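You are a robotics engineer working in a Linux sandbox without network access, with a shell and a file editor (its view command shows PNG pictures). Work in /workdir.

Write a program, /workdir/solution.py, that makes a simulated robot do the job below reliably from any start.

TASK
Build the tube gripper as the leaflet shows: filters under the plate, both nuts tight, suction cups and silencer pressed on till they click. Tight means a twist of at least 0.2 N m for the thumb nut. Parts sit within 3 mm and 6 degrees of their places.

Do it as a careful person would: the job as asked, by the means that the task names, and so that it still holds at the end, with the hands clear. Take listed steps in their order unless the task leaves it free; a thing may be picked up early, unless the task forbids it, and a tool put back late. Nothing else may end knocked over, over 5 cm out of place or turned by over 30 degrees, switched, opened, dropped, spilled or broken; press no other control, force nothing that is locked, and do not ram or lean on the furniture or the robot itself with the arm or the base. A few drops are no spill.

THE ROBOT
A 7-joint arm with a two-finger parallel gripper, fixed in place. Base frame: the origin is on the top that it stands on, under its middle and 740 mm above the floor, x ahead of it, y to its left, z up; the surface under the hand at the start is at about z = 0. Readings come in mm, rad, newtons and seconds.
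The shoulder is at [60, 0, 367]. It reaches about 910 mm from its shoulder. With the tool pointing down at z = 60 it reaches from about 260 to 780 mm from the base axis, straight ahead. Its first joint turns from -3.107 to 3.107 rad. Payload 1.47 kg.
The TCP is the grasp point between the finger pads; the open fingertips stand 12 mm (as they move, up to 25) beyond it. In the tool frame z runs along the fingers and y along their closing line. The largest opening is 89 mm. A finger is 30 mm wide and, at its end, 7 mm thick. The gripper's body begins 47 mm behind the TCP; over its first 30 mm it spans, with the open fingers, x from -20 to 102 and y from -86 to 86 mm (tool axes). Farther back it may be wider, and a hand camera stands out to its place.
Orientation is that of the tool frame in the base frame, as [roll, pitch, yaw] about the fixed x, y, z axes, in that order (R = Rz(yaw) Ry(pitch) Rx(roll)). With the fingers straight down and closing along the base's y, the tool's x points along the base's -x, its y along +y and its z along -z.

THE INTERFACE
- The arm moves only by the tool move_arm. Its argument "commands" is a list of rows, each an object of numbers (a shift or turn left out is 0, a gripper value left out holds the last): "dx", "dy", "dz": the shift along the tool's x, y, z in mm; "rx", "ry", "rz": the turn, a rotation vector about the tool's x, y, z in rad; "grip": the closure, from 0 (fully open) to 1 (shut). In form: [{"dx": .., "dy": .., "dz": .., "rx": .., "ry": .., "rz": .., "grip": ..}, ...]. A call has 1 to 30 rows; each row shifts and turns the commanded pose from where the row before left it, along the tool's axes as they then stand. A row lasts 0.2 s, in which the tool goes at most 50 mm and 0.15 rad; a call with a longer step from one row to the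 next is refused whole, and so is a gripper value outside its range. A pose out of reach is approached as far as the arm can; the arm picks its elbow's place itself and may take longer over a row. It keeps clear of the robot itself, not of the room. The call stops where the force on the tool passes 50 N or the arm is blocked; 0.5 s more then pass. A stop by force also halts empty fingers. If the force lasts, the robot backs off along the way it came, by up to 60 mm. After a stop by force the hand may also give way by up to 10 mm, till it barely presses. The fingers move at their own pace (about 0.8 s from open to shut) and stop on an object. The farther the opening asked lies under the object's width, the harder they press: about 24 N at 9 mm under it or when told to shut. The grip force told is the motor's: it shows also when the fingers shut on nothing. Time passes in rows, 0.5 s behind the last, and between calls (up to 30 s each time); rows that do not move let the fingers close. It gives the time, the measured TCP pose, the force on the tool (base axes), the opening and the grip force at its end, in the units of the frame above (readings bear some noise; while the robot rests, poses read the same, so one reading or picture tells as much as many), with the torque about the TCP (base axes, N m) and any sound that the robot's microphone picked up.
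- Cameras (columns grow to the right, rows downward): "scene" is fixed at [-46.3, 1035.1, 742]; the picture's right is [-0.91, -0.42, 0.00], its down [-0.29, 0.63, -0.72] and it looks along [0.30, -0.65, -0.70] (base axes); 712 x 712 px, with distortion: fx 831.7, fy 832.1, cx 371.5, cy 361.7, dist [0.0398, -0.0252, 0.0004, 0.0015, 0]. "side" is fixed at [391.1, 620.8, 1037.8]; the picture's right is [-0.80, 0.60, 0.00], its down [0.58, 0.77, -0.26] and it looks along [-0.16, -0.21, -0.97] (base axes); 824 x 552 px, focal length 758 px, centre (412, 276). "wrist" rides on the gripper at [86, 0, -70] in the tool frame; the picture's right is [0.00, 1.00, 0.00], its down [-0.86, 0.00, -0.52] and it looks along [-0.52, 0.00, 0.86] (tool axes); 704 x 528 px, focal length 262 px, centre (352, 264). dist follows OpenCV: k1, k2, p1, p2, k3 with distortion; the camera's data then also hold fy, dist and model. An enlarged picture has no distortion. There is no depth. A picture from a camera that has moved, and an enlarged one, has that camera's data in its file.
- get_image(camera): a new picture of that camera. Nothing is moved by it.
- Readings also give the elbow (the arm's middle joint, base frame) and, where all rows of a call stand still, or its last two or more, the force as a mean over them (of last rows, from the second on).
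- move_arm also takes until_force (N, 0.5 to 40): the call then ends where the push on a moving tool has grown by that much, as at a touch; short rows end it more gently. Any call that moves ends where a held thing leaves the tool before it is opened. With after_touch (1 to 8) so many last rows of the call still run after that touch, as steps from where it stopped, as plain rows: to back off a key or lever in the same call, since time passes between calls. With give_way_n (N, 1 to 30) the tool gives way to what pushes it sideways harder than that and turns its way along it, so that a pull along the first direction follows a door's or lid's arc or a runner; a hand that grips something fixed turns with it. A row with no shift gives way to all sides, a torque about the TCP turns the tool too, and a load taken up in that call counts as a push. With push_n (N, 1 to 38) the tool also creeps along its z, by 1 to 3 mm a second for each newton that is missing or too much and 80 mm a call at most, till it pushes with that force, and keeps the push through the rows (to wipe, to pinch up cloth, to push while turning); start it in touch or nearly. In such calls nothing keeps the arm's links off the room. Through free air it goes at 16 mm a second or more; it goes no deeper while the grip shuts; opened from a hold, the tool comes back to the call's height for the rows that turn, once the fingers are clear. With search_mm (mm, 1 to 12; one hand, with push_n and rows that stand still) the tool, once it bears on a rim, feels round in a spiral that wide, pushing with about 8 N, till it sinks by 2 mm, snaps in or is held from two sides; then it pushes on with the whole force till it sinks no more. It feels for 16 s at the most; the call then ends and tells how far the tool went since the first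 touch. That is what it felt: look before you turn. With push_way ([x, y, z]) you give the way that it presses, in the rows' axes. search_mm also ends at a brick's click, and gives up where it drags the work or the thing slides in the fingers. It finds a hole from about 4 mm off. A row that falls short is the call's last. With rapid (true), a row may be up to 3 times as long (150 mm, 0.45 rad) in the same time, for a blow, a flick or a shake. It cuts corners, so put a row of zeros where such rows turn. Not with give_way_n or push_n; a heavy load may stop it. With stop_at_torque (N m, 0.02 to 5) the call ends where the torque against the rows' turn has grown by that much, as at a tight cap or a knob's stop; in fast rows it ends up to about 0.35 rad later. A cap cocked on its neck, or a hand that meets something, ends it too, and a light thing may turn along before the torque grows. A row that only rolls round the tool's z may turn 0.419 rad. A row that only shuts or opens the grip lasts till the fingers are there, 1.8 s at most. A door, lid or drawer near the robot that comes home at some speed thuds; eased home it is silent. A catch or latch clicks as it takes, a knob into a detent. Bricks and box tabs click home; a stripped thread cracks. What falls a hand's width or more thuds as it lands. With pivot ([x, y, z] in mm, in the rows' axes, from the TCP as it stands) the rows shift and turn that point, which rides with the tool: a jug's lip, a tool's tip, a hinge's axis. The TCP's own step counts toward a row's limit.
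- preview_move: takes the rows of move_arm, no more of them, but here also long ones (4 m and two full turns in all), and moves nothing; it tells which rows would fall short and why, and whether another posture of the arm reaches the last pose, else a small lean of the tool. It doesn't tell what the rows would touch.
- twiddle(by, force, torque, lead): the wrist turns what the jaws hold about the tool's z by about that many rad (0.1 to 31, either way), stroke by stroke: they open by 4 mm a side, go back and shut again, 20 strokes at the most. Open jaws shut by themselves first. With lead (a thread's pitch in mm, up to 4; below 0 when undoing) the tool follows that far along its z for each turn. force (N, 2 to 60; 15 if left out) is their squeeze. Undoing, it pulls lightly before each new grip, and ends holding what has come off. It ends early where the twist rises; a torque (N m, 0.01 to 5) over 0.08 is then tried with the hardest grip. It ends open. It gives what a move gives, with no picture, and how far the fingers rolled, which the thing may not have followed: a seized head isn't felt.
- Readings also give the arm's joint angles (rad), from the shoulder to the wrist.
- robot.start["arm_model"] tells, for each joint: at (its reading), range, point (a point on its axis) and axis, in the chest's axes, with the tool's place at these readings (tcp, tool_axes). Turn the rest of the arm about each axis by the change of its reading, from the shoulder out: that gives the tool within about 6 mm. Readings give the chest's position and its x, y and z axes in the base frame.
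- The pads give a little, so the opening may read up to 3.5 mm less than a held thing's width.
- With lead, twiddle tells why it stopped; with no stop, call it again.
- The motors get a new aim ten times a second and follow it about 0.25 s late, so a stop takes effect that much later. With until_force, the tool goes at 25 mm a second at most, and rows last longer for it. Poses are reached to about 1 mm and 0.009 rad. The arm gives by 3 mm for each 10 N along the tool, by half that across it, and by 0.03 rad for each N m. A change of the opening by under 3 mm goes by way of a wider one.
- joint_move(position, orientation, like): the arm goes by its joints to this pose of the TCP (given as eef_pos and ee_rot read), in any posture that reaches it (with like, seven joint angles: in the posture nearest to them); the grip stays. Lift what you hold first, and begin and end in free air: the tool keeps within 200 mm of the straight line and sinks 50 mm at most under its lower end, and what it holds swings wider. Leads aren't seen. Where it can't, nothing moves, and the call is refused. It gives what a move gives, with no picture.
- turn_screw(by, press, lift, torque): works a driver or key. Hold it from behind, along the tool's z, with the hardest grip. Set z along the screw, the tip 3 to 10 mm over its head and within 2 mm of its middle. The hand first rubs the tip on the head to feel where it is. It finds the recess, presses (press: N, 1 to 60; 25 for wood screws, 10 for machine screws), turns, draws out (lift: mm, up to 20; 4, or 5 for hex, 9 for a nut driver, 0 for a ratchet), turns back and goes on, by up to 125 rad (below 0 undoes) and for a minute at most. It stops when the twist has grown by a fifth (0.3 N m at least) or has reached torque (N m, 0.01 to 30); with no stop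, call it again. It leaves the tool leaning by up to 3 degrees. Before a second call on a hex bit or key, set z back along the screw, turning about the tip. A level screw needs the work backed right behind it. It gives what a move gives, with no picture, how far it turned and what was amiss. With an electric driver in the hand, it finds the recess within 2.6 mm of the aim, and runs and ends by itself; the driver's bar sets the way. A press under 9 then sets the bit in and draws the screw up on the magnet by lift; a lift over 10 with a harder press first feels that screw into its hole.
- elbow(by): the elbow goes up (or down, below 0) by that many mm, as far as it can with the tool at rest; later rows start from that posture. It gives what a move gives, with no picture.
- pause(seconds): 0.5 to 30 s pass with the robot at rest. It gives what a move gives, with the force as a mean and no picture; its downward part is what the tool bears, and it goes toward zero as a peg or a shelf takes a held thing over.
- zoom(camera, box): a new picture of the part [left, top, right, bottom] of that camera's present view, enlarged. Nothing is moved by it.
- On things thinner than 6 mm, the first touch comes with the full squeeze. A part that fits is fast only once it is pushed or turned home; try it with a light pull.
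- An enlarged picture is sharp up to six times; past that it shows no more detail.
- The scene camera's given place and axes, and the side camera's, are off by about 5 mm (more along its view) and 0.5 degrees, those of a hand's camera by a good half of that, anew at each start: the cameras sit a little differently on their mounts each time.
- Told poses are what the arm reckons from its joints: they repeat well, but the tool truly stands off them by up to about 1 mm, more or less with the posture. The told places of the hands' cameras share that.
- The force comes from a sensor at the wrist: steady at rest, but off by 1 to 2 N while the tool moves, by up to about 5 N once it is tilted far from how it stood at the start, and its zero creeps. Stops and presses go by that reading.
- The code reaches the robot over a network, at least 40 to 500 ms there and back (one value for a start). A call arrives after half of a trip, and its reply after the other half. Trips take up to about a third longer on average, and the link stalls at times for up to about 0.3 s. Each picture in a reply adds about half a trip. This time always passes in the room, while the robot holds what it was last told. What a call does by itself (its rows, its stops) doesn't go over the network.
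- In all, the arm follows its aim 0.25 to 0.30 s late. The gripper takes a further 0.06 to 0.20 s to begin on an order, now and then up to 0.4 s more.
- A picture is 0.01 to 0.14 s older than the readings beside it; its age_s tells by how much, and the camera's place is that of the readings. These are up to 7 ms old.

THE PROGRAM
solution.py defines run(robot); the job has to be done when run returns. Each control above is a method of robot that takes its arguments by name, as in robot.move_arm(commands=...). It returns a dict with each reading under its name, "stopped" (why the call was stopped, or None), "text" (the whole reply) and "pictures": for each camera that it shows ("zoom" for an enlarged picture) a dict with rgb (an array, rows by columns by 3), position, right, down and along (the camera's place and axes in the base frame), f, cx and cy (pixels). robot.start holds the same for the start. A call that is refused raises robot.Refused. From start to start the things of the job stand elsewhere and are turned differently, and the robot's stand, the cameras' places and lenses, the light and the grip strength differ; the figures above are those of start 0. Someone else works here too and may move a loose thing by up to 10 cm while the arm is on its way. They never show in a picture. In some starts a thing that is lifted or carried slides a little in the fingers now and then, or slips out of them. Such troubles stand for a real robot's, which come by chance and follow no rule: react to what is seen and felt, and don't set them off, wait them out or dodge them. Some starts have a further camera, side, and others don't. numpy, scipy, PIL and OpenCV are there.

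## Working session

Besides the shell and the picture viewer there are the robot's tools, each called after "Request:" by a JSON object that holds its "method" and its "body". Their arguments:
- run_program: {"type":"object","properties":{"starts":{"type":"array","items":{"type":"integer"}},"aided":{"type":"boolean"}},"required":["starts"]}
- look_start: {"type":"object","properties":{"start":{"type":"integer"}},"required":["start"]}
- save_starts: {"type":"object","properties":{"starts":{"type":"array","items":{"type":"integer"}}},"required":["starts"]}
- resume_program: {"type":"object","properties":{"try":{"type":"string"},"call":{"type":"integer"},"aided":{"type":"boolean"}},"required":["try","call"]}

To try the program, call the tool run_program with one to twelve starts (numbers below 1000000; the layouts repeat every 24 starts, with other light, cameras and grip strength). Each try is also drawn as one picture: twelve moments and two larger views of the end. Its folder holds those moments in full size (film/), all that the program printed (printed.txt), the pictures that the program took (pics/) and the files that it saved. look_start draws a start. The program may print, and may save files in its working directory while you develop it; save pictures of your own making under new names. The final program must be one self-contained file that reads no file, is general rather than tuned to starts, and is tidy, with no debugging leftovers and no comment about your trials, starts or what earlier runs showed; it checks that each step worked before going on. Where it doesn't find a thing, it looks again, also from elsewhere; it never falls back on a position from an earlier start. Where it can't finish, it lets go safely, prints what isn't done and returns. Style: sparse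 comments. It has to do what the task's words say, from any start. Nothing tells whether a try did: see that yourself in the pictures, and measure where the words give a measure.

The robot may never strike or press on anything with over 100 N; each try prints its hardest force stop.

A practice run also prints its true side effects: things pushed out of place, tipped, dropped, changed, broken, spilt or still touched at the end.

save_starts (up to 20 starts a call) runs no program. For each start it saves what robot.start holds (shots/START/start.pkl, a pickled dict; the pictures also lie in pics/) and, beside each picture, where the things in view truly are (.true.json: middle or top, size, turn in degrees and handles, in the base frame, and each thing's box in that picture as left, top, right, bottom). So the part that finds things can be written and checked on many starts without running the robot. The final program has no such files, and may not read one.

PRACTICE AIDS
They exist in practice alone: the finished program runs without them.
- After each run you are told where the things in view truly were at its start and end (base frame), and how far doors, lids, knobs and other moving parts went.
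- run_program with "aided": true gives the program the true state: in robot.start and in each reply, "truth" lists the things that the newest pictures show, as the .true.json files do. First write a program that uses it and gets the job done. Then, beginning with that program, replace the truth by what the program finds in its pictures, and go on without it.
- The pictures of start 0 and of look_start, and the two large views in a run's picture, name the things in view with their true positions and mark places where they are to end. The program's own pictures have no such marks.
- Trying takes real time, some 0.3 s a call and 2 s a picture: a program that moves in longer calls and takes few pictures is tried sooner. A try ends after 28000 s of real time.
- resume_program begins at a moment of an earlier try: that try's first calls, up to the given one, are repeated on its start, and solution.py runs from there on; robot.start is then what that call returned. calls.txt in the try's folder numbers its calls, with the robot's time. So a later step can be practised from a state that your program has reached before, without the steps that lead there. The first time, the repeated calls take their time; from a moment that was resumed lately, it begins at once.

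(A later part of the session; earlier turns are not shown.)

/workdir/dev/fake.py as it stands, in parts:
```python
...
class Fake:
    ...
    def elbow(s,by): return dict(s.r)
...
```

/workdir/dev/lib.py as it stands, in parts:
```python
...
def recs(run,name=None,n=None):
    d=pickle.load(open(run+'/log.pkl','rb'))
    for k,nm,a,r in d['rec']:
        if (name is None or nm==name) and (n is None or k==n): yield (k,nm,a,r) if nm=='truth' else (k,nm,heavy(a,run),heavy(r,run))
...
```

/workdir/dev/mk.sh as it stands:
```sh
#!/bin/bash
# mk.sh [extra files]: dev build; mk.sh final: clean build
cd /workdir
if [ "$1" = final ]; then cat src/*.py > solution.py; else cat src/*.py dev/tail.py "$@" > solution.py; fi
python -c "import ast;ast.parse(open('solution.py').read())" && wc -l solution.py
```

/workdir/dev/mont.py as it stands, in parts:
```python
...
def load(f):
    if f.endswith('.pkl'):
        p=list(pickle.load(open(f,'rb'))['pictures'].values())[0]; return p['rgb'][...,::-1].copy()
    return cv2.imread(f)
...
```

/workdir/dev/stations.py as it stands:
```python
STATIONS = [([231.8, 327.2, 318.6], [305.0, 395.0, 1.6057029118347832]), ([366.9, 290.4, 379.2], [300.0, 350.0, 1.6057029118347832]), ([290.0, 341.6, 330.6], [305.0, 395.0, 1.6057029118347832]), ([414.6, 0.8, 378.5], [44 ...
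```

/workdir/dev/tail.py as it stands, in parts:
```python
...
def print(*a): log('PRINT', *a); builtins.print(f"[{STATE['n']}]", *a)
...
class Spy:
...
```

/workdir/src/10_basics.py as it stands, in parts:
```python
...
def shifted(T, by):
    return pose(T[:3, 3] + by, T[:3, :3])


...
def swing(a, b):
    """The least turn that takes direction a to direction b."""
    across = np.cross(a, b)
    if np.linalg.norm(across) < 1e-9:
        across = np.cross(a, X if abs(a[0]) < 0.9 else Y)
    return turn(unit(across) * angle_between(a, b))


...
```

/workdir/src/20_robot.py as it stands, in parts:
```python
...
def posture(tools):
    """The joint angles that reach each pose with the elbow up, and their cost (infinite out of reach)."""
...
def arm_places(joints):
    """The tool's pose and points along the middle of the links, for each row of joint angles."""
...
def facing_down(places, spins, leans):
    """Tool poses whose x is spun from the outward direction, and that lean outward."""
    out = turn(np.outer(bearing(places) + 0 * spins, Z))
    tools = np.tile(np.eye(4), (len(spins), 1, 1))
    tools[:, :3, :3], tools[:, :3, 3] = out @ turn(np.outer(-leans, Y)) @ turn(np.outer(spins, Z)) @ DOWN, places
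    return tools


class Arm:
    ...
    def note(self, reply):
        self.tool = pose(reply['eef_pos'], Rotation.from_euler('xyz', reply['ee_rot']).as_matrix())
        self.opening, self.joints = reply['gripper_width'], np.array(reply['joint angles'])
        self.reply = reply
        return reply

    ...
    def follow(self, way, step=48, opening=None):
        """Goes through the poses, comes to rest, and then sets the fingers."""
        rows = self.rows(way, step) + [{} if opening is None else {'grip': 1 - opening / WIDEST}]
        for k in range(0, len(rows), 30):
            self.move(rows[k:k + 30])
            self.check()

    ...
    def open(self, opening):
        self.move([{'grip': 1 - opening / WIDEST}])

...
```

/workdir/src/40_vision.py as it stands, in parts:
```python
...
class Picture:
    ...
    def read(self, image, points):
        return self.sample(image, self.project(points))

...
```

View /workdir/start0/pics/000_scene.png

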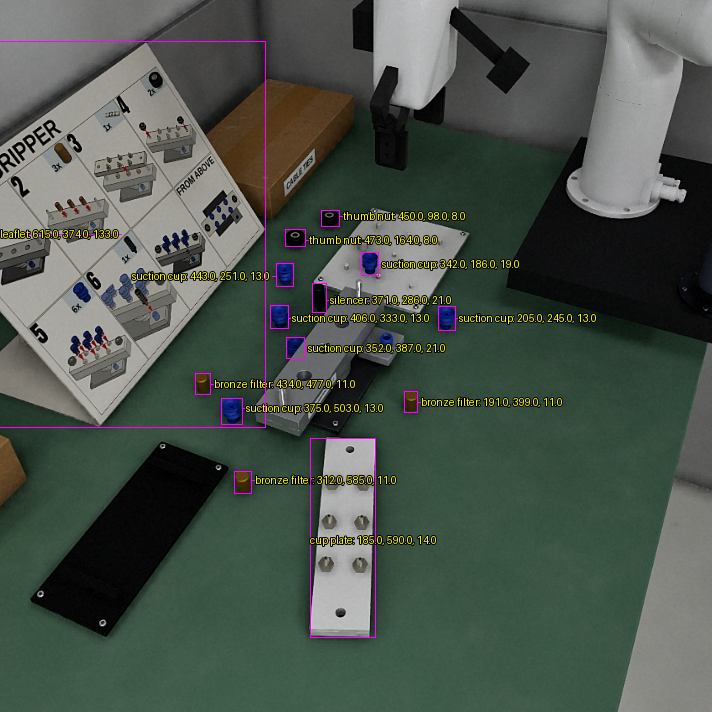

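```bash
cd /workdir && ls runs | tail -30 && cat dev/lib.py && cat dev/t_plan.py && ls runs/019_start38 && grep -n "POSTURE\|REFUSED" runs/019_start38/log.txt | head; tail -30 runs/019_start38/calls.txt | cut -c1-200
```

```text
008_start0
009_start0
010_start0
011_start0
012_start0
013_start5
014_start5
015_start30
015_start35
015_start38
016_start24
016_start25
016_start26
016_start27
016_start28
016_start29
016_start30
016_start31
016_start32
016_start33
016_start34
016_start35
017_start24
018_start24
018_start28
019_start24
019_start28
019_start38
020_start38
021_start38
import pickle,sys,time,json,glob
for f in sorted(glob.glob('/workdir/src/[1-5]*.py')): exec(compile(open(f).read(),f,'exec'))
np.set_printoptions(precision=2,suppress=True,linewidth=200)
def draw(p,pts,col=(0,0,255),im=None,gamma=.75):
    im=(255*(p.rgb[...,::-1]/255.)**gamma).astype(np.uint8).copy() if im is None else im
    for u in p.project(pts): cv2.circle(im,tuple(np.round(np.clip(u,-2000,2000)*16).astype(int)),24,col,-1,cv2.LINE_AA,4)
    return im
def mont(ims,cols,sc=1,name='tmp/m.png'):
    ims=[cv2.resize(i,None,fx=sc,fy=sc,interpolation=cv2.INTER_AREA) for i in ims]
    while len(ims)%cols: ims.append(ims[0]*0)
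    cv2.imwrite(name,np.vstack([np.hstack(ims[i:i+cols]) for i in range(0,len(ims),cols)]))
def hand_at(l): return moved(finger_solids(l['opening'])+body_solids(l['opening']),l['tool'])
for f in sorted(glob.glob('/workdir/src/6*.py')): exec(compile(open(f).read(),f,'exec'))
def heavy(v,run):
    if isinstance(v,tuple) and v[0]=='pic':
        p=Picture.__new__(Picture); p.__dict__.update(v[1]); p.hand=heavy(v[2],run)
        order=[int(l.split()[0]) for l in open(run+'/calls.txt') if l.split()[-1] in ('zoom','get_image')]; files=sorted((f for f in glob.glob(run+'/pics/*.png') if '/000_' not in f),key=lambda f:int(f.split('/')[-1].split('_')[0]))
        p.rgb=cv2.imread(files[order.index(p.n)])[...,::-1].copy(); return p
    if isinstance(v,tuple) and v[0]=='solid': return Solid(*v[1:])
    if isinstance(v,tuple) and v[0]=='shape': return {s.name:s for s in SHAPES}[v[1]]
    if isinstance(v,tuple) and v[0]=='part': return Part({s.name:s for s in SHAPES}[v[1]],v[2],v[3])
    if isinstance(v,list): return [heavy(x,run) for x in v]
    return v
def recs(run,name=None,n=None):
    d=pickle.load(open(run+'/log.pkl','rb'))
    for k,nm,a,r in d['rec']:
        if (name is None or nm==name) and (n is None or k==n): yield (k,nm,a,r) if nm=='truth' else (k,nm,heavy(a,run),heavy(r,run))
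def overlay(p,sh,T,label='',im=None,col=(0,0,255)):
    pts,n,cnt=(v[0] for v in sh.outline(T[None],p.eye)); im=draw(p,pts[cnt],col,im); im=draw(p,face_lines(sh.lines,T,p.eye)[0],(0,255,255),im)
    if label: im=cv2.resize(im,(704,528)); cv2.putText(im,label,(10,40),0,1.2,(0,255,255),2)
    return im
exec(open('dev/lib.py').read()); exec(open('dev/stations.py').read())
SH={'bronze filter':FILTER,'thumb nut':NUT,'suction cup':CUP,'silencer':SILENCER,'cup plate':PLATE}
def truth(n):
    out={}
    for f in glob.glob(f'shots/{n}/pics/*.true.json'):
        j=json.load(open(f)); j=j if isinstance(j,list) else j.get('things',j)
        for t in j: out[t['name'],tuple(t['centre'])]=t
    return list(out.values())
for n in map(int,sys.argv[1:]):
    x,y,yaw=STATIONS[n][1]; yaw=round(yaw/(np.pi/4))*np.pi/4; S=pose([x,y,0],turn(yaw*Z)); tr=truth(n)
    fixed=STAND+moved(FIXTURES+ROOM,S)
    parts=[]
    for t in tr:
        T=pose(np.array(t['centre'],float)*[1,1,0],turn(np.radians(t['yaw'])*Z))
        if t['name']=='leaflet': fixed+=moved(LEAFLET,pose(T[:3,3],S[:3,:3]))
        elif t['name']=='taped parcel': fixed+=moved(PARCEL,T)
        else:
            sh=SH[t['name']]; T[2,3]=t['centre'][2]-(7 if sh is PLATE else 0.3)
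            if t['tilt']>60: T[:3,:3]=T[:3,:3]@turn(np.radians(t['tilt'])*X)
            parts.append(Part(sh,T))
    mounted=[]; print('==',n)
    for seat in SEATS:
        c=[p for p in parts if p.shape is seat.shape]
        if not c: continue
        part=c[0]; parts.remove(part); sh=part.shape
        sp=Space(fixed+mounted+[s for p in parts for s in p.solids]); t0=time.time()
        home=S@pose(np.array(seat.place)+seat.slack*Z)
        tool,op,cost=sp.grasp(part,spun(home,sh.spins)); t1=time.time()-t0
        if tool is None: print('  ',sh.name,'NONE',put(np.linalg.inv(S),part.place).round(),round(np.linalg.norm((part.place-SHOULDER)[:2])),round(t1,1),'tilt',np.degrees(angle_between(part.T[:3,2],Z)).round())
        elif cost>3 or t1>2: print('  ',sh.name,put(np.linalg.inv(S),part.place).round(),round(np.linalg.norm((part.place-SHOULDER)[:2])),'cost',round(cost,1),'op',op,'lean',np.degrees(angle_between(tool[:3,2],-Z)).round(),'in hand',put(np.linalg.inv(tool),part.place).round(1),'t',round(t1,1))
        mounted+=moved(sh.solids,S@pose(seat.place))
calls.txt
film
film.png
log.pkl
log.txt
pics
printed.txt
solution.py
164:[200   670]     POSTURE off [-19.   0.  20.  -0.  -0.  -0.   0.]
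263:[312   825]     REFUSED joint_move it found no way there; nothing moved
269:[313   827]       REFUSED joint_move it found no way there; nothing moved
284 785.9 s move_arm
285 788.2 s joint_move
286 789.3 s move_arm
287 789.4 s zoom
288 790.7 s move_arm
289 791.7 s move_arm
290 792.8 s move_arm
291 795.2 s move_arm
292 796.9 s move_arm
293 798.2 s move_arm
294 798.3 s zoom
295 799.9 s move_arm
296 802.5 s joint_move
297 803.5 s move_arm
298 803.7 s zoom
299 804.8 s move_arm
300 807.9 s joint_move
301 808.0 s zoom
302 811.5 s move_arm
303 813.0 s joint_move
304 814.2 s move_arm
305 815.3 s move_arm
306 816.3 s move_arm
307 817.4 s move_arm
308 817.5 s zoom
309 820.0 s move_arm
310 821.3 s move_arm
311 823.7 s move_arm
312 825.0 s move_arm
313 827.4 s move_arm
```

```bash
cd /workdir && sed -n 240,275p runs/019_start38/log.txt | cut -c1-230; cat runs/021_start38/printed.txt | head -40; cat tmp/t.py
```

```text
[283   785]     move_arm {'until_force': 12} p [225.3, -225.4, 84.2] F [-0.8, 0.4, -0.3] w 22.0    
[283   785]   > insert (<seat suction cup (0, 17, 86)>)
[287   789]     = fit_held (suction cup, pic287, [ 1. -0. 21.]/169.8, list64) -> [ 1.2  0.4 20.4]/169.3 
[291   795]     move_arm {'until_force': 10} p [450.4, -190.5, 106.2] F [-0.7, 1.7, 7.7] w 22.0 snap   
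[292   797]     move_arm {} p [450.4, -190.5, 106.1] F [-0.6, 0.8, 0.2] w 35.6    
[294   798]   = shows (pic294, suction cup, [ 449.5 -187.9   86. ]/0.0, list64, 1.80) -> 1.00 
[294   798] > fill (<seat suction cup (50, 17, 86)>)
[294   798]   > inspect (<suction cup [ 357.2 -126.8   13.7]/7.7 q0.86>)
[295   800]     move_arm {} p [448.6, -190.0, 147.5] F [-1.0, 0.5, 0.1] w 88.7    
[301   808]     = fit (suction cup, (pic298, pic301), ([ 357.2 -126.8   13.7]/0.0, [ 357.2 -126.8   13.7]/180.0, [ 357.2 -126.8   13.7]/90.0, [ 357.2 -126.8   13.7]/90.0, [ 357.2 -126.8   13.7]/90.0, [ 357.2 -126.8   13.7]/90.0), 
[301   808]     = shows (pic298, suction cup, [ 356.8 -126.9   13.2]/0.6, list64) -> 1.00 
[301   808]     = shows (pic301, suction cup, [ 356.8 -126.9   13.2]/0.6, list64) -> 1.00 
[301   808]     = update ((pic298, pic301), [ 356.8 -126.9   13.2], 85) -> None 
[301   808]     loose <suction cup [ 356.8 -126.9   13.2]/0.0 q1.00> <silencer [ 323.1 -266.9   21.9]/2.5 q0.70>
[301   808]   < inspect  -> True 
[301   808]   = grasp (<suction cup [ 356.8 -126.9   13.2]/0.0 q1.00>, array(24, 4, 4)) -> ([ 354.8 -124.8   34. ]/170.0, 36, 1.27) 
[301   808]   > pick (<suction cup [ 356.8 -126.9   13.2]/0.0 q1.00>, [ 354.8 -124.8   34. ]/170.0, 36)
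[302   812]     move_arm {} p [354.5, -149.8, 134.5] F [-1.0, 0.6, 0.0] w 35.6    
[308   817]     = shows (pic308, suction cup, [ 356.8 -126.9   13.2]/0.0, list64, 2.20) -> 1.00 
[309   820]     move_arm {'until_force': 4} p [355.8, -124.3, 34.1] F [-0.8, 0.7, 0.0] w 35.6    
[310   821]     move_arm {} p [355.8, -124.3, 34.1] F [-0.8, 0.6, 0.1] w 21.7    
[311   824]     move_arm {'until_force': 12} p [349.0, -119.5, 78.5] F [-0.7, 0.6, 0.0] w 21.7    
[311   824]   > insert (<seat suction cup (50, 17, 86)>)
[312   825]     REFUSED joint_move it found no way there; nothing moved
[312   825]   ! insert  Refused('it found no way there; nothing moved')
[312   825]   PRINT Trying again: it found no way there; nothing moved.
[312   825]   > recover ()
[313   827]     move_arm {'until_force': 20} p [349.9, -119.7, 198.2] F [-0.9, 0.7, -0.1] w 21.7    
[313   827]     > put_down (array(48, 4, 4))
[313   827]       REFUSED joint_move it found no way there; nothing moved
[313   827]     ! put_down  Refused('it found no way there; nothing moved')
[313   827]   ! recover  Refused('it found no way there; nothing moved')
[313   827] ! fill  Refused('it found no way there; nothing moved')
[313   827] Traceback (most recent call last):
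  File "solution.py", line 1374, in fill
    self.insert(seat)
[0.88, 0.5, -1.5, 2.5, -2.26, -0.61, 2.62] [-0.39, -0.25, -0.0, 2.93, -0.22, 0.31, 0.59] time_s: 825.0
eef_pos: [349.2, -119.5, 158.6]
ee_rot: [3.142, -0.171, -0.784]
force: [-0.8, 0.6, 0.0]
ft_torque: [-0.06, -0.12, 0.0]
gripper_width: 21.7
grasp_force: 26.2
joint angles: [0.883, 0.496, -1.497, 2.501, -2.257, -0.606, 2.62]
elbow: [191.0, 76.8, 623.1]
joints allow a turn about the tool's z of: [0.698, -6.283]
chest position: [0.1, 0.2, 367.0]
chest axes: [[1.0, 0.0, 0.0], [0.0, 1.0, 0.0], [0.0, 0.0, 1.0]]
2 it found no way there; nothing moved
0 it found no way there; nothing moved
-2 it found no way there; nothing moved

def run(robot):
    a = Arm(Spy(robot))
    builtins.print(a.joints.round(2).tolist(), posture(a.tool)[0].round(2).tolist(), robot.start['text'])
    for j7 in (2, 0, -2):
        j = posture(a.tool)[0]; j[6] = j7; j[0] -= .1
        T = arm_places(j[None])[0][0]
        try:
            a.swing(a.joints, j, T); builtins.print('ok', a.joints.round(2).tolist())
        except Exception as e: builtins.print(j7, e)
```

```bash
cd /workdir && python -c "
import pickle
d=pickle.load(open('shots/14/start.pkl','rb'))
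for j in d['arm_model']['joints']: print(j['range'])
"
cat > tmp/t.py <<'EOF'

def run(robot):
    a = Arm(Spy(robot))
    def show(tag): builtins.print(tag, a.tool[:3,3].round(), a.joints.round(2).tolist(), 'nominal', posture(a.tool)[0].round(2).tolist()[3:6], round(a.reply['time_s'],1))
    for r, lean, spin in ((320, .17, .5), (340, .17, .5), (360, .17, .5), (320, 0, .5), (290, 0, .5), (290, -.17, .5), (260, -.17, 0.5)):
        b = np.arctan2(-125, 295)
        place = np.array([60 + r * np.cos(b), r * np.sin(b), 135])
        T = facing_down(place, np.array([spin]), np.array([-lean]))[0]
        hub = shifted(T, [120 * np.cos(b), 120 * np.sin(b), 120])
        try:
            a.follow([hub]) if r != 320 or lean == 0 else None
            a.swing(a.joints, posture(hub)[0], hub)
            a.swing(a.joints, posture(T)[0], T); show(f'--- {r} {lean}')
            for dz in (-55, 0, 60):
                a.follow([shifted(T, dz * Z)]); show(dz)
        except Exception as e: builtins.print(r, lean, e)
EOF
dev/mk.sh tmp/t.py
```

```text
1491 solution.pyTraceback (most recent call last):
  File "<string>", line 4, in <module>
    for j in d['arm_model']['joints']: print(j['range'])
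             ~~~~~~~~~~~~~~^^^^^^^^^^
KeyError: 'joints'
```

Request:
{"method": "run_program", "body": {"starts": [38], "aided": true}}

```text
start 38: the program ran to its end; ended at 55 s after 41 calls; force stops 0; side effects: none; picture: runs/022_start38/film.png
truly, at the start (base frame, mm): bronze filter middle [746.0, 12.0, 11.0], turned 35.0 degrees; bronze filter middle [446.0, -118.0, 11.0], turned 54.0 degrees; bronze filter middle [478.0, -69.0, 11.0], turned 107.0 degrees; cup plate middle [769.0, -279.0, 32.0], turned -19.0 degrees; thumb nut middle [386.0, -63.0, 8.0], turned 77.0 degrees; thumb nut middle [387.0, -375.0, 8.0], turned 37.0 degrees; suction cup middle [294.0, -59.0, 13.0], turned 142.0 degrees; suction cup middle [517.0, -303.0, 13.0], turned -48.0 degrees; suction cup middle [357.0, -127.0, 13.0], turned -75.0 degrees; suction cup middle [46.0, -175.0, 13.0], turned -3.0 degrees; suction cup middle [216.0, -223.0, 19.0], turned -59.0 degrees; suction cup middle [303.0, -357.0, 13.0], turned 25.0 degrees; silencer middle [324.0, -267.0, 21.0], turned -78.0 degrees; leaflet middle [422.0, -529.0, 133.0], turned 176.0 degrees; taped parcel middle [20.0, -525.0, 28.0], turned -178.0 degrees
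truly, at the end (base frame, mm): bronze filter middle [746.0, 12.0, 11.0], turned 35.0 degrees; bronze filter middle [446.0, -118.0, 11.0], turned 54.0 degrees; bronze filter middle [478.0, -69.0, 11.0], turned 107.0 degrees; cup plate middle [769.0, -279.0, 32.0], turned -19.0 degrees; thumb nut middle [386.0, -63.0, 8.0], turned 77.0 degrees; thumb nut middle [387.0, -375.0, 8.0], turned 37.0 degrees; suction cup middle [294.0, -59.0, 13.0], turned 142.0 degrees; suction cup middle [517.0, -303.0, 13.0], turned -48.0 degrees; suction cup middle [357.0, -127.0, 13.0], turned -75.0 degrees; suction cup middle [46.0, -175.0, 13.0], turned -3.0 degrees; suction cup middle [216.0, -223.0, 19.0], turned -59.0 degrees; suction cup middle [303.0, -357.0, 13.0], turned 25.0 degrees; silencer middle [324.0, -267.0, 21.0], turned -78.0 degrees
, 0.01, 0.86, -0.5] nominal [2.6, 0.0, 0.87] 9.0
--- 340 0.17 [ 373. -133.  135.] [-0.42, 0.08, 0.02, 2.57, -0.0, 0.67, -0.5] nominal [2.57, 0.0, 0.67] 13.0
-55 [ 373. -133.   80.] [-0.42, 0.26, 0.01, 2.56, -0.01, 0.49, -0.49] nominal [2.56, 0.0, 0.49] 14.2
0 [ 372. -132.  135.] [-0.42, 0.08, 0.01, 2.57, -0.0, 0.66, -0.5] nominal [2.57, 0.0, 0.67] 15.5
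60 [ 374. -132.  195.] [-0.41, -0.09, 0.01, 2.53, 0.0, 0.87, -0.5] nominal [2.53, -0.0, 0.87] 16.8
--- 360 0.17 [ 391. -140.  135.] [-0.4, 0.13, -0.0, 2.5, 0.0, 0.69, -0.5] nominal [2.5, -0.0, 0.69] 20.8
-55 [ 392. -140.   80.] [-0.4, 0.3, -0.0, 2.49, 0.0, 0.52, -0.5] nominal [2.49, 0.0, 0.52] 22.0
0 [ 391. -141.  135.] [-0.39, 0.13, -0.01, 2.5, 0.0, 0.68, -0.5] nominal [2.5, -0.0, 0.69] 23.3
60 [ 392. -141.  196.] [-0.39, -0.02, -0.01, 2.46, 0.0, 0.88, -0.5] nominal [2.46, 0.0, 0.88] 24.6
--- 320 0 [ 354. -124.  135.] [-0.38, -0.07, -0.02, 2.79, -0.01, 0.42, -0.49] nominal [2.79, -0.01, 0.42] 28.3
-55 [ 355. -125.   80.] [-0.38, 0.17, -0.02, 2.77, 0.02, 0.21, -0.52] nominal [2.77, 0.01, 0.21] 29.6
0 [ 354. -125.  134.] [-0.37, -0.06, -0.03, 2.79, 0.0, 0.42, -0.5] nominal [2.79, 0.0, 0.42] 30.8
60 [ 354. -124.  195.] [-0.37, -0.28, -0.03, 2.75, -0.01, 0.67, -0.49] nominal [2.75, 0.0, 0.67] 32.1
--- 290 0 [ 327. -113.  136.] [-0.36, -0.16, -0.05, 2.89, -0.01, 0.41, -0.49] nominal [2.89, 0.0, 0.42] 35.8
-55 [ 327. -113.   79.] [-0.34, 0.11, -0.05, 2.88, 0.02, 0.16, -0.52] nominal [2.87, -0.01, 0.16] 37.0
0 [ 327. -113.  135.] [-0.34, -0.16, -0.07, 2.89, -0.03, 0.41, -0.48] nominal [2.89, -0.01, 0.41] 38.3
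60 [ 327. -114.  195.] [-0.4, -0.39, -0.0, 2.85, 0.0, 0.68, -0.5] nominal [2.85, 0.0, 0.68] 39.5
--- 290 -0.17 [ 327. -113.  135.] [-0.39, -0.21, -0.02, 3.02, -0.02, 0.16, -0.49] nominal [3.02, 0.0, 0.16] 43.2
-55 [ 327. -113.   80.] [-0.38, 0.12, -0.02, 3.0, -0.02, -0.14, -0.48] nominal [3.0, 0.01, -0.14] 44.6
0 [ 327. -113.  135.] [-0.38, -0.21, -0.03, 3.03, -0.03, 0.15, -0.48] nominal [3.03, -0.01, 0.15] 45.9
60 [ 327. -113.  195.] [-0.41, -0.52, 0.0, 3.0, 0.01, 0.49, -0.51] nominal [3.0, 0.01, 0.49] 47.1
--- 260 -0.17 [ 299. -101.  135.] [-0.4, -0.33, -0.0, 3.13, -0.01, 0.17, -0.49] nominal [3.13, -0.01, 0.17] 50.8
-55 [ 299. -101.   80.] [-0.41, 0.08, 0.01, 3.09, 0.01, -0.2, -0.51] nominal [3.09, -0.01, -0.2] 52.1
0 [ 299. -101.  135.] [-0.4, -0.34, 0.0, 3.13, 0.0, 0.18, -0.5] nominal [3.13, -0.0, 0.18] 53.3
60 [ 300. -102.  196.] [-0.4, -0.68, -0.0, 3.08, 0.0, 0.56, -0.5] nominal [3.08, 0.0, 0.57] 54.6
```

```bash
cd /workdir && cat > tmp/t.py <<'EOF'

def run(robot):
    a = Arm(Spy(robot))
    def show(tag): builtins.print(tag, a.tool[:3,3].round(), a.joints.round(2).tolist(), 'nominal', posture(a.tool)[0].round(2).tolist(), round(a.reply['time_s'],1), a.reply['stopped'])
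    show('start')
    a.note(a.robot.elbow(by=150)); show('elbow'); builtins.print(a.reply['text'][-200:])
    for up in (0, 60, 140):
        T = shifted(a.tool, up * Z)
        try:
            a.note(a.robot.joint_move(position=T[:3,3].tolist(), orientation=Rotation.from_matrix(T[:3, :3]).as_euler('xyz').tolist(), like=posture(T)[0].tolist())); show(up); break
        except Exception as e: builtins.print(up, e)
EOF
dev/mk.sh tmp/t.py; head -3 runs/021_start38/calls.txt; tail -3 runs/021_start38/calls.txt; python -c "
import pickle
d=pickle.load(open('shots/14/start.pkl','rb'))
print(d['arm_model'])
" | cut -c1-1200
```

```text
1486 solution.py
1 4.3 s joint_move
2 4.4 s get_image
3 9.1 s joint_move
310 821.3 s move_arm
311 823.7 s move_arm
312 825.0 s move_arm
{'at': [1.56888, 1.08507, -1.98776, 2.1766, 0.94161, 1.5982, 2.41571], 'range': [[-3.05433, 3.05433], [-2.02458, 2.05949], [-3.05433, 3.05433], [-0.05236, 3.15905], [-3.05433, 3.05433], [-1.65806, 3.10669], [-3.05433, 3.05433]], 'point': [[60.0, 0.0, 0.0], [60.0, 0.0, 0.0], [60.5, 259.1, 136.8], [108.5, 249.1, 155.6], [405.9, 70.8, 210.9], [405.9, 70.8, 210.9], [463.0, 20.4, 114.0]], 'axis': [[0.0, 0.0, 1.0], [-1.0, 0.002, 0.0], [0.0018, 0.8844, 0.4668], [0.4058, 0.426, -0.8086], [0.7503, -0.6605, 0.0286], [0.6608, 0.7506, -0.0007], [0.0004, -0.0013, -1.0]], 'slides': [False, False, False, False, False, False, False], 'tcp': [463.0, 20.3, -35.8], 'tool_axes': [[-1.0, -0.004, -0.0004], [-0.004, 1.0, -0.0013], [0.0004, -0.0013, -1.0]]}
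```

Request:
{"method": "resume_program", "body": {"try": "runs/019_start38", "call": 312, "aided": true}}

```text
start 38: the program ran to its end; ended at 827 s after 4 calls; force stops 0; side effects: gripper cup2 is still touched; picture: runs/023_start38/film.png
truly, at the start (base frame, mm): bronze filter middle [746.0, 12.0, 11.0], turned 35.0 degrees; bronze filter middle [446.0, -118.0, 11.0], turned 54.0 degrees; bronze filter middle [478.0, -69.0, 11.0], turned 107.0 degrees; cup plate middle [769.0, -279.0, 32.0], turned -19.0 degrees; thumb nut middle [386.0, -63.0, 8.0], turned 77.0 degrees; thumb nut middle [387.0, -375.0, 8.0], turned 37.0 degrees; suction cup middle [294.0, -59.0, 13.0], turned 142.0 degrees; suction cup middle [517.0, -303.0, 13.0], turned -48.0 degrees; suction cup middle [357.0, -127.0, 13.0], turned -75.0 degrees; suction cup middle [46.0, -175.0, 13.0], turned -3.0 degrees; suction cup middle [216.0, -223.0, 19.0], turned -59.0 degrees; suction cup middle [303.0, -357.0, 13.0], turned 25.0 degrees; silencer middle [324.0, -267.0, 21.0], turned -78.0 degrees; leaflet middle [422.0, -529.0, 133.0], turned 176.0 degrees; taped parcel middle [20.0, -525.0, 28.0], turned -178.0 degrees
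truly, at the end (base frame, mm): cup plate middle [451.0, -205.0, 68.0], turned 0.0 degrees; thumb nut middle [350.0, -205.0, 75.0], turned 51.0 degrees; thumb nut middle [550.0, -205.0, 75.0], turned 15.0 degrees; suction cup middle [451.0, -222.0, 86.0], turned -156.0 degrees; suction cup middle [501.0, -222.0, 86.0], turned -44.0 degrees; suction cup middle [351.0, -121.0, 137.0], turned -76.0 degrees; suction cup middle [401.0, -189.0, 86.0], turned -4.0 degrees; suction cup middle [451.0, -188.0, 86.0], turned -134.0 degrees; suction cup middle [401.0, -223.0, 86.0], turned 70.0 degrees; silencer middle [324.0, -267.0, 21.0], turned -78.0 degrees; leaflet middle [422.0, -529.0, 133.0], turned 176.0 degrees
start [ 349. -120.  159.] [0.88, 0.5, -1.5, 2.5, -2.26, -0.61, 2.62] nominal [-0.39, -0.25, -0.0, 2.93, -0.22, 0.31, 0.59] 825.0 None
elbow [ 349. -119.  158.] [0.79, 0.33, -1.32, 2.45, -2.55, -0.51, 2.93] nominal [-0.39, -0.25, -0.0, 2.93, -0.21, 0.31, 0.59] 826.3 None
2.552, -0.506, 2.93]
elbow: [171.8, 41.2, 640.0]
out of reach, approached as far as the arm can: row 1
chest position: [0.1, 0.2, 367.0]
chest axes: [[1.0, 0.0, 0.0], [0.0, 1.0, 0.0], [0.0, 0.0, 1.0]]
0 it found no way there; nothing moved
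60 it found no way there; nothing moved
140 it found no way there; nothing moved
```

```bash
cd /workdir && cat > tmp/t.py <<'EOF'

def run(robot):
    a = Arm(Spy(robot))
    def show(tag): builtins.print(tag, a.tool[:3,3].round(), a.joints.round(2).tolist(), round(a.reply['time_s'],1), a.reply['stopped'])
    def go(j):
        T = arm_places(j[None])[0][0]
        a.note(a.robot.joint_move(position=T[:3,3].tolist(), orientation=Rotation.from_matrix(T[:3, :3]).as_euler('xyz').tolist(), like=j.tolist()))
    hub = np.array([-.39, -0.1, 0, 2.0, 0, 1.24, 0.6])
    builtins.print(arm_places(np.linspace(a.joints, hub, 7))[0][:, :3, 3].round().tolist())
    builtins.print(arm_places(np.linspace(a.joints, posture(a.tool)[0], 7))[0][:, :3, 3].round().tolist())
    for count in (1, 2, 4):
        try:
            for j in np.linspace(a.joints, hub, count + 1)[1:]:
                go(j); show(count)
            break
        except Exception as e: builtins.print(count, e)
EOF
dev/mk.sh tmp/t.py
```

```text
1491 solution.py
```

Request:
{"method": "resume_program", "body": {"try": "runs/019_start38", "call": 312, "aided": true}}

```text
start 38: the program ran to its end; ended at 832 s after 6 calls; force stops 0; side effects: gripper cup2 is still touched; picture: runs/024_start38/film.png
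truly, at the start (base frame, mm): bronze filter middle [746.0, 12.0, 11.0], turned 35.0 degrees; bronze filter middle [446.0, -118.0, 11.0], turned 54.0 degrees; bronze filter middle [478.0, -69.0, 11.0], turned 107.0 degrees; cup plate middle [769.0, -279.0, 32.0], turned -19.0 degrees; thumb nut middle [386.0, -63.0, 8.0], turned 77.0 degrees; thumb nut middle [387.0, -375.0, 8.0], turned 37.0 degrees; suction cup middle [294.0, -59.0, 13.0], turned 142.0 degrees; suction cup middle [517.0, -303.0, 13.0], turned -48.0 degrees; suction cup middle [357.0, -127.0, 13.0], turned -75.0 degrees; suction cup middle [46.0, -175.0, 13.0], turned -3.0 degrees; suction cup middle [216.0, -223.0, 19.0], turned -59.0 degrees; suction cup middle [303.0, -357.0, 13.0], turned 25.0 degrees; silencer middle [324.0, -267.0, 21.0], turned -78.0 degrees; leaflet middle [422.0, -529.0, 133.0], turned 176.0 degrees; taped parcel middle [20.0, -525.0, 28.0], turned -178.0 degrees
truly, at the end (base frame, mm): cup plate middle [451.0, -205.0, 68.0], turned 0.0 degrees; thumb nut middle [350.0, -205.0, 75.0], turned 51.0 degrees; thumb nut middle [550.0, -205.0, 75.0], turned 15.0 degrees; suction cup middle [451.0, -222.0, 86.0], turned -156.0 degrees; suction cup middle [501.0, -222.0, 86.0], turned -44.0 degrees; suction cup middle [475.0, -170.0, 359.0], turned -89.0 degrees; suction cup middle [401.0, -189.0, 86.0], turned -4.0 degrees; suction cup middle [451.0, -188.0, 86.0], turned -134.0 degrees; suction cup middle [401.0, -223.0, 86.0], turned 70.0 degrees; silencer middle [324.0, -267.0, 21.0], turned -78.0 degrees
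[[349.0, -119.0, 158.0], [462.0, -165.0, 168.0], [529.0, -226.0, 211.0], [542.0, -280.0, 260.0], [520.0, -296.0, 300.0], [492.0, -259.0, 334.0], [475.0, -171.0, 380.0]]
[[349.0, -119.0, 158.0], [391.0, -98.0, 134.0], [421.0, -94.0, 132.0], [432.0, -103.0, 140.0], [421.0, -115.0, 150.0], [391.0, -122.0, 157.0], [349.0, -119.0, 159.0]]
1 it found no way there; nothing moved
2 it found no way there; nothing moved
4 [ 503. -194.  188.] [0.51, 0.29, -1.05, 2.4, -1.61, -0.09, 2.0] 827.1 None
4 [ 543. -280.  261.] [0.23, 0.2, -0.73, 2.25, -1.13, 0.32, 1.61] 828.9 None
4 [ 506. -285.  317.] [-0.06, 0.05, -0.38, 2.13, -0.56, 0.77, 1.1] 830.4 None
4 [ 475. -171.  380.] [-0.37, -0.1, -0.02, 2.0, -0.0, 1.24, 0.6] 831.9 None
```

```bash
cd /workdir && python - <<'EOF'
exec(open('dev/lib.py').read())
for k,nm,a,r in recs('runs/019_start38','truth'):
    if k==287: print(a)
EOF
grep -n "fit_held" runs/019_start38/log.txt | cut -c1-200; grep -n "until_force\|twiddle" runs/019_start38/log.txt | cut -c1-170 | sed -n 1,60p
```

```text
[{'name': 'bronze filter', 'centre': [500.0, -205.0, 51.0], 'size': [16.0, 16.0, 22.0], 'yaw': 34.0, 'tilt': 0, 'foot_top_z': [40.0, 62.0]}, {'name': 'bronze filter', 'centre': [400.0, -205.0, 51.0], 'size': [16.0, 16.0, 22.0], 'yaw': 47.0, 'tilt': 0, 'foot_top_z': [40.0, 62.0]}, {'name': 'bronze filter', 'centre': [449.0, -205.0, 51.0], 'size': [16.0, 16.0, 22.0], 'yaw': 79.0, 'tilt': 0, 'foot_top_z': [40.0, 62.0]}, {'name': 'cup plate', 'centre': [451.0, -205.0, 68.0], 'size': [234.0, 56.0, 28.0], 'yaw': 0.0, 'tilt': 0, 'foot_top_z': [54.0, 82.0]}, {'name': 'thumb nut', 'centre': [350.0, -205.0, 75.0], 'size': [28.0, 28.0, 15.0], 'yaw': 51.0, 'tilt': 0, 'foot_top_z': [68.0, 83.0]}, {'name': 'thumb nut', 'centre': [550.0, -205.0, 75.0], 'size': [28.0, 28.0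, 15.0], 'yaw': 15.0, 'tilt': 0, 'foot_top_z': [68.0, 83.0]}, {'name': 'suction cup', 'centre': [451.0, -222.0, 86.0], 'size': [22.0, 22.0, 25.0], 'yaw': -156.0, 'tilt': 0, 'foot_top_z': [73.0, 98.0]}, {'name': 'suction cup', 'centre': [501.0, -222.0, 86.0], 'size': [22.0, 22.0, 25.0], 'yaw': -44.0, 'tilt': 0, 'foot_top_z': [73.0, 98.0]}, {'name': 'suction cup', 'centre': [357.0, -127.0, 13.0], 'size': [22.0, 22.0, 25.0], 'yaw': -75.0, 'tilt': 0, 'foot_top_z': [0.0, 25.0]}, {'name': 'suction cup', 'centre': [401.0, -189.0, 86.0], 'size': [22.0, 22.0, 25.0], 'yaw': -4.0, 'tilt': 0, 'foot_top_z': [73.0, 98.0]}, {'name': 'suction cup', 'centre': [449.0, -189.0, 111.0], 'size': [22.0, 22.0, 25.0], 'yaw': -134.0, 'tilt': 0, 'foot_top_z': [99.0, 124.0]}, {'name': 'suction cup', 'centre': [401.0, -223.0, 86.0], 'size': [22.0, 22.0, 25.0], 'yaw': 70.0, 'tilt': 0, 'foot_top_z': [73.0, 98.0]}, {'name': 'silencer', 'centre': [324.0, -267.0, 21.0], 'size': [16.0, 16.0, 42.0], 'yaw': -78.0, 'tilt': 0, 'foot_top_z': [0.0, 42.0]}, {'name': 'leaflet', 'centre': [422.0, -529.0, 133.0], 'size': [420.0, 193.0, 265.0], 'yaw': 176.0, 'tilt': 0, 'foot_top_z': [0.0, 265.0]}]
21:[ 39    76]     = fit_held (filter, pic39, [ 0.3  0.  23.3]/180.0, list65) -> [ 0.2  0.1 23.1]/179.6 
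42:[ 60   104]     = fit_held (filter, pic60, [-0.1  0.  23.9]/180.0, list65) -> [-0.  -0.7 23.9]/179.7 
63:[ 79   136]     = fit_held (filter, pic79, [ 0.1  0.  23.5]/180.0, list65) -> [-0.  -0.6 23.3]/179.8 
84:[100   169]     = fit_held (cup plate, pic100, [23.4  0.  24.7]/169.8, list53) -> [23.5 -0.2 25. ]/169.8 
106:[121   201]     = fit_held (thumb nut, pic121, [-0.2 -0.  21.1]/179.7, list64) -> [-0.5 -0.9 20.9]/179.4 
132:[161   468]     = fit_held (thumb nut, pic161, [-0.2  0.  21.1]/180.0, list64) -> [-0.3 -0.8 21.4]/179.8 
157:[191   657]     = fit_held (suction cup, pic191, [-0.3 -0.  21.2]/179.9, list64) -> [-0.8  0.4 20.7]/179.8 
179:[215   692]     = fit_held (suction cup, pic215, [ 0.8 -0.  20.7]/170.0, list64) -> [ 0.5 -0.2 19.3]/170.2 
200:[239   723]     = fit_held (suction cup, pic239, [-0.6  0.  20.9]/179.9, list64) -> [-0.4  0.1 21. ]/179.8 
221:[263   757]     = fit_held (suction cup, pic263, [ 1.1 -0.  20. ]/159.9, list64) -> [ 0.6 -0.1 19.7]/159.9 
242:[287   789]     = fit_held (suction cup, pic287, [ 1. -0. 21.]/169.8, list64) -> [ 1.2  0.4 20.4]/169.3 
17:[ 34    69]     move_arm {'until_force': 4} p [446.5, -117.8, 34.3] F [-0.1, 0.1, 0.1] w 30.1    
19:[ 36    73]     move_arm {'until_force': 12} p [446.0, -117.5, 79.2] F [-0.2, 0.1, -0.3] w 15.5    
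22:[ 43    81]     move_arm {'until_force': 4} p [399.8, -205.2, 79.6] F [-0.2, 0.1, 0.5] w 15.5  stopped in row 9: the force on the tool changed by as much as was asked;
38:[ 55    98]     move_arm {'until_force': 4} p [477.4, -69.5, 35.5] F [-0.3, 0.2, 0.0] w 30.4    
40:[ 57   102]     move_arm {'until_force': 12} p [477.4, -69.2, 79.9] F [-0.1, 0.2, -0.1] w 16.1    
43:[ 62   108]     move_arm {'until_force': 4} p [449.4, -204.9, 79.3] F [-0.6, 0.3, 0.4] w 16.1  stopped in row 9: the force on the tool changed by as much as was asked;
59:[ 74   129]     move_arm {'until_force': 4} p [745.4, 11.9, 34.8] F [0.0, 0.2, -0.1] w 30.4    
61:[ 76   133]     move_arm {'until_force': 12} p [744.6, 12.0, 79.8] F [0.0, 0.3, -0.5] w 16.1    
64:[ 83   142]     move_arm {'until_force': 4} p [499.6, -204.7, 79.2] F [-0.4, 0.5, 0.3] w 16.1  stopped in row 10: the force on the tool changed by as much as was asked
80:[ 95   161]     move_arm {'until_force': 4} p [742.3, -269.1, 45.7] F [0.0, 0.3, -0.1] w 69.8    
82:[ 97   166]     move_arm {'until_force': 12} p [734.9, -266.7, 89.2] F [0.0, 0.4, -3.2] w 56.1    
85:[104   177]     move_arm {'until_force': 10} p [422.3, -205.3, 81.7] F [-0.4, 0.4, -2.3] w 56.1  stopped in row 20: the force on the tool changed by as much as was ask
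102:[116   194]     move_arm {'until_force': 4} p [385.3, -63.1, 28.6] F [0.1, 0.3, -0.2] w 41.5    
104:[118   198]     move_arm {'until_force': 12} p [385.1, -63.1, 73.1] F [0.0, 0.2, -0.2] w 27.3    
107:[125   206]     move_arm {'until_force': 4} p [349.8, -205.2, 104.0] F [0.0, 0.2, 0.2] w 27.3  stopped in row 8: the force on the tool changed by as much as was asked
110:[133   268]     twiddle {'by': 15.707963267948966, 'lead': 1.25, 'torque': 0.35} p [350.0, -205.0, 103.2] F [-0.2, 0.6, 0.0] w 41.2    15.708
111:[136   330]     twiddle {'by': 15.707963267948966, 'lead': 1.25, 'torque': 0.35} p [349.8, -205.2, 99.9] F [-0.3, 0.6, -0.2] w 41.2    15.708
112:[140   411]     twiddle {'by': 15.707963267948966, 'lead': 1.25, 'torque': 0.35} p [350.6, -205.2, 98.4] F [-0.5, 0.6, -0.4] w 41.2    9.407
113:[144   440]     twiddle {'by': 15.707963267948966, 'lead': 1.25, 'torque': 0.35} p [350.1, -205.1, 98.5] F [-0.5, 0.6, -0.3] w 41.5  the twist at the wrist rose to th
128:[156   461]     move_arm {'until_force': 4} p [386.6, -375.1, 28.3] F [-0.4, 0.8, 0.0] w 41.5    
130:[158   464]     move_arm {'until_force': 12} p [386.0, -375.4, 74.1] F [-0.5, 0.8, -0.4] w 27.6    
133:[164   473]     move_arm {'until_force': 4} p [549.9, -204.8, 104.8] F [-0.6, 0.5, 0.0] w 27.6  stopped in row 8: the force on the tool changed by as much as was aske
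136:[169   532]     twiddle {'by': 15.707963267948966, 'lead': 1.25, 'torque': 0.35} p [550.4, -204.9, 101.0] F [-0.5, 0.7, -0.2] w 41.5    15.708
137:[173   595]     twiddle {'by': 15.707963267948966, 'lead': 1.25, 'torque': 0.35} p [550.4, -205.2, 99.1] F [-0.5, 0.4, 0.0] w 41.2    15.708
138:[175   631]     twiddle {'by': 15.707963267948966, 'lead': 1.25, 'torque': 0.35} p [550.0, -204.9, 97.7] F [-0.5, 0.4, -0.1] w 41.5  the twist at the wrist rose to th
153:[186   649]     move_arm {'until_force': 4} p [301.9, -357.4, 34.3] F [-0.6, 0.4, 0.0] w 35.6    
155:[188   653]     move_arm {'until_force': 12} p [301.8, -357.9, 78.7] F [-0.9, 0.5, -0.4] w 22.0    
158:[195   664]     move_arm {'until_force': 10} p [400.4, -223.6, 106.7] F [1.2, -0.6, -0.2] w 22.0 snap stopped in row 9: the force on the tool changed by as much as wa
175:[210   685]     move_arm {'until_force': 4} p [296.2, -59.8, 33.7] F [-0.7, 0.4, 0.0] w 36.0    
177:[212   689]     move_arm {'until_force': 12} p [304.6, -58.7, 78.0] F [-0.6, 0.4, -0.2] w 22.0    
180:[219   698]     move_arm {'until_force': 10} p [451.8, -219.6, 105.3] F [-1.5, 1.9, 8.2] w 21.7 snap   
196:[234   717]     move_arm {'until_force': 4} p [516.9, -303.6, 34.2] F [-0.8, 0.5, 0.0] w 36.0    
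198:[236   721]     move_arm {'until_force': 12} p [517.3, -302.5, 79.7] F [-0.6, 0.5, -0.1] w 21.7    
201:[243   730]     move_arm {'until_force': 10} p [500.1, -222.6, 107.1] F [-0.3, 0.7, 0.6] w 21.7 snap stopped in row 9: the force on the tool changed by as much as was
217:[258   750]     move_arm {'until_force': 4} p [45.0, -181.2, 32.3] F [-0.5, 0.7, 0.3] w 36.0    
219:[260   754]     move_arm {'until_force': 12} p [45.9, -196.4, 75.6] F [-0.6, 0.9, 0.2] w 22.0    
222:[266   762]     move_arm {'until_force': 10} p [400.5, -194.3, 104.2] F [-0.4, 0.6, 0.4] w 22.0 snap stopped in row 9: the force on the tool changed by as much as was
238:[281   781]     move_arm {'until_force': 4} p [217.5, -224.3, 39.6] F [-0.9, 0.7, 0.0] w 35.6    
240:[283   785]     move_arm {'until_force': 12} p [225.3, -225.4, 84.2] F [-0.8, 0.4, -0.3] w 22.0    
243:[291   795]     move_arm {'until_force': 10} p [450.4, -190.5, 106.2] F [-0.7, 1.7, 7.7] w 22.0 snap   
259:[309   820]     move_arm {'until_force': 4} p [355.8, -124.3, 34.1] F [-0.8, 0.7, 0.0] w 35.6    
261:[311   824]     move_arm {'until_force': 12} p [349.0, -119.5, 78.5] F [-0.7, 0.6, 0.0] w 21.7    
267:[313   827]     move_arm {'until_force': 20} p [349.9, -119.7, 198.2] F [-0.9, 0.7, -0.1] w 21.7    
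```

```bash
cd /workdir && ls shots/2/pics; python - <<'EOF'
import json,glob
for n in (2,4,1,8,12,14):
    f=glob.glob(f'shots/{n}/pics/*scene.true.json')[0]
    j=json.load(open(f)); j=j if isinstance(j,list) else j.get('things',j)
    print(n,[ (t['centre'],t['yaw'],t['tilt']) for t in j if t['name']=='cup plate'])
exec(open('dev/stations.py').read()); print(STATIONS)
EOF
```

```text
000_scene.json
000_scene.png
000_scene.true.json
000_side.json
000_side.png
000_side.true.json
000_wrist.json
000_wrist.png
000_wrist.true.json
2 [([354.0, 732.0, 28.0], 165.0, 17)]
4 [([84.0, 376.0, 31.0], 168.0, 19)]
1 [([316.0, 673.0, 23.0], -62.0, 4)]
8 [([729.0, 396.0, 27.0], -113.0, 22)]
12 [([768.0, -172.0, 14.0], 127.0, 0)]
14 [([769.0, -279.0, 32.0], -19.0, 0)]
[([231.8, 327.2, 318.6], [305.0, 395.0, 1.6057029118347832]), ([366.9, 290.4, 379.2], [300.0, 350.0, 1.6057029118347832]), ([290.0, 341.6, 330.6], [305.0, 395.0, 1.6057029118347832]), ([414.6, 0.8, 378.5], [440.0, 5.0, 0.767944870877505]), ([445.0, 127.2, 279.4], [395.0, 255.0, 3.141592653589793]), ([438.7, -145.3, 321.4], [270.0, -300.0, 0.06981317007977318]), ([529.8, 0.5, 379.5], [455.0, 295.0, 3.141592653589793]), ([480.4, -39.8, 348.0], [395.0, -255.0, 0.0]), ([259.4, 438.8, 339.2], [465.0, 175.0, 0.767944870877505]), ([405.9, -222.2, 329.7], [530.0, -105.0, 2.3736477827122884]), ([77.4, -491.3, 302.6], [140.0, -425.0, 5.515240436302081]), ([475.5, -243.1, 284.6], [320.0, 110.0, 2.3736477827122884]), ([332.0, -198.9, 336.9], [350.0, -255.0, 0.0]), ([284.8, -315.9, 348.2], [350.0, -310.0, 0.0]), ([463.1, 20.2, 331.2], [460.0, -210.0, 0.0]), ([370.7, -278.6, 332.7], [460.0, -40.0, 2.3736477827122884]), ([427.7, 319.4, 346.4], [300.0, 300.0, 1.6057029118347832]), ([371.5, 129.1, 382.9], [315.0, 250.0, 1.6057029118347832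]), ([-6.2, 417.6, 345.7], [305.0, 300.0, 1.6057029118347832]), ([322.0, 232.0, 282.1], [300.0, 300.0, 1.6057029118347832]), ([440.7, 99.6, 342.2], [300.0, 305.0, 1.6057029118347832]), ([219.6, -318.4, 309.7], [255.0, -305.0, 0.0]), ([433.9, -262.7, 291.5], [465.0, -30.0, 2.3736477827122884]), ([432.4, 313.7, 356.6], [245.0, 300.0, 1.6057029118347832])]
```

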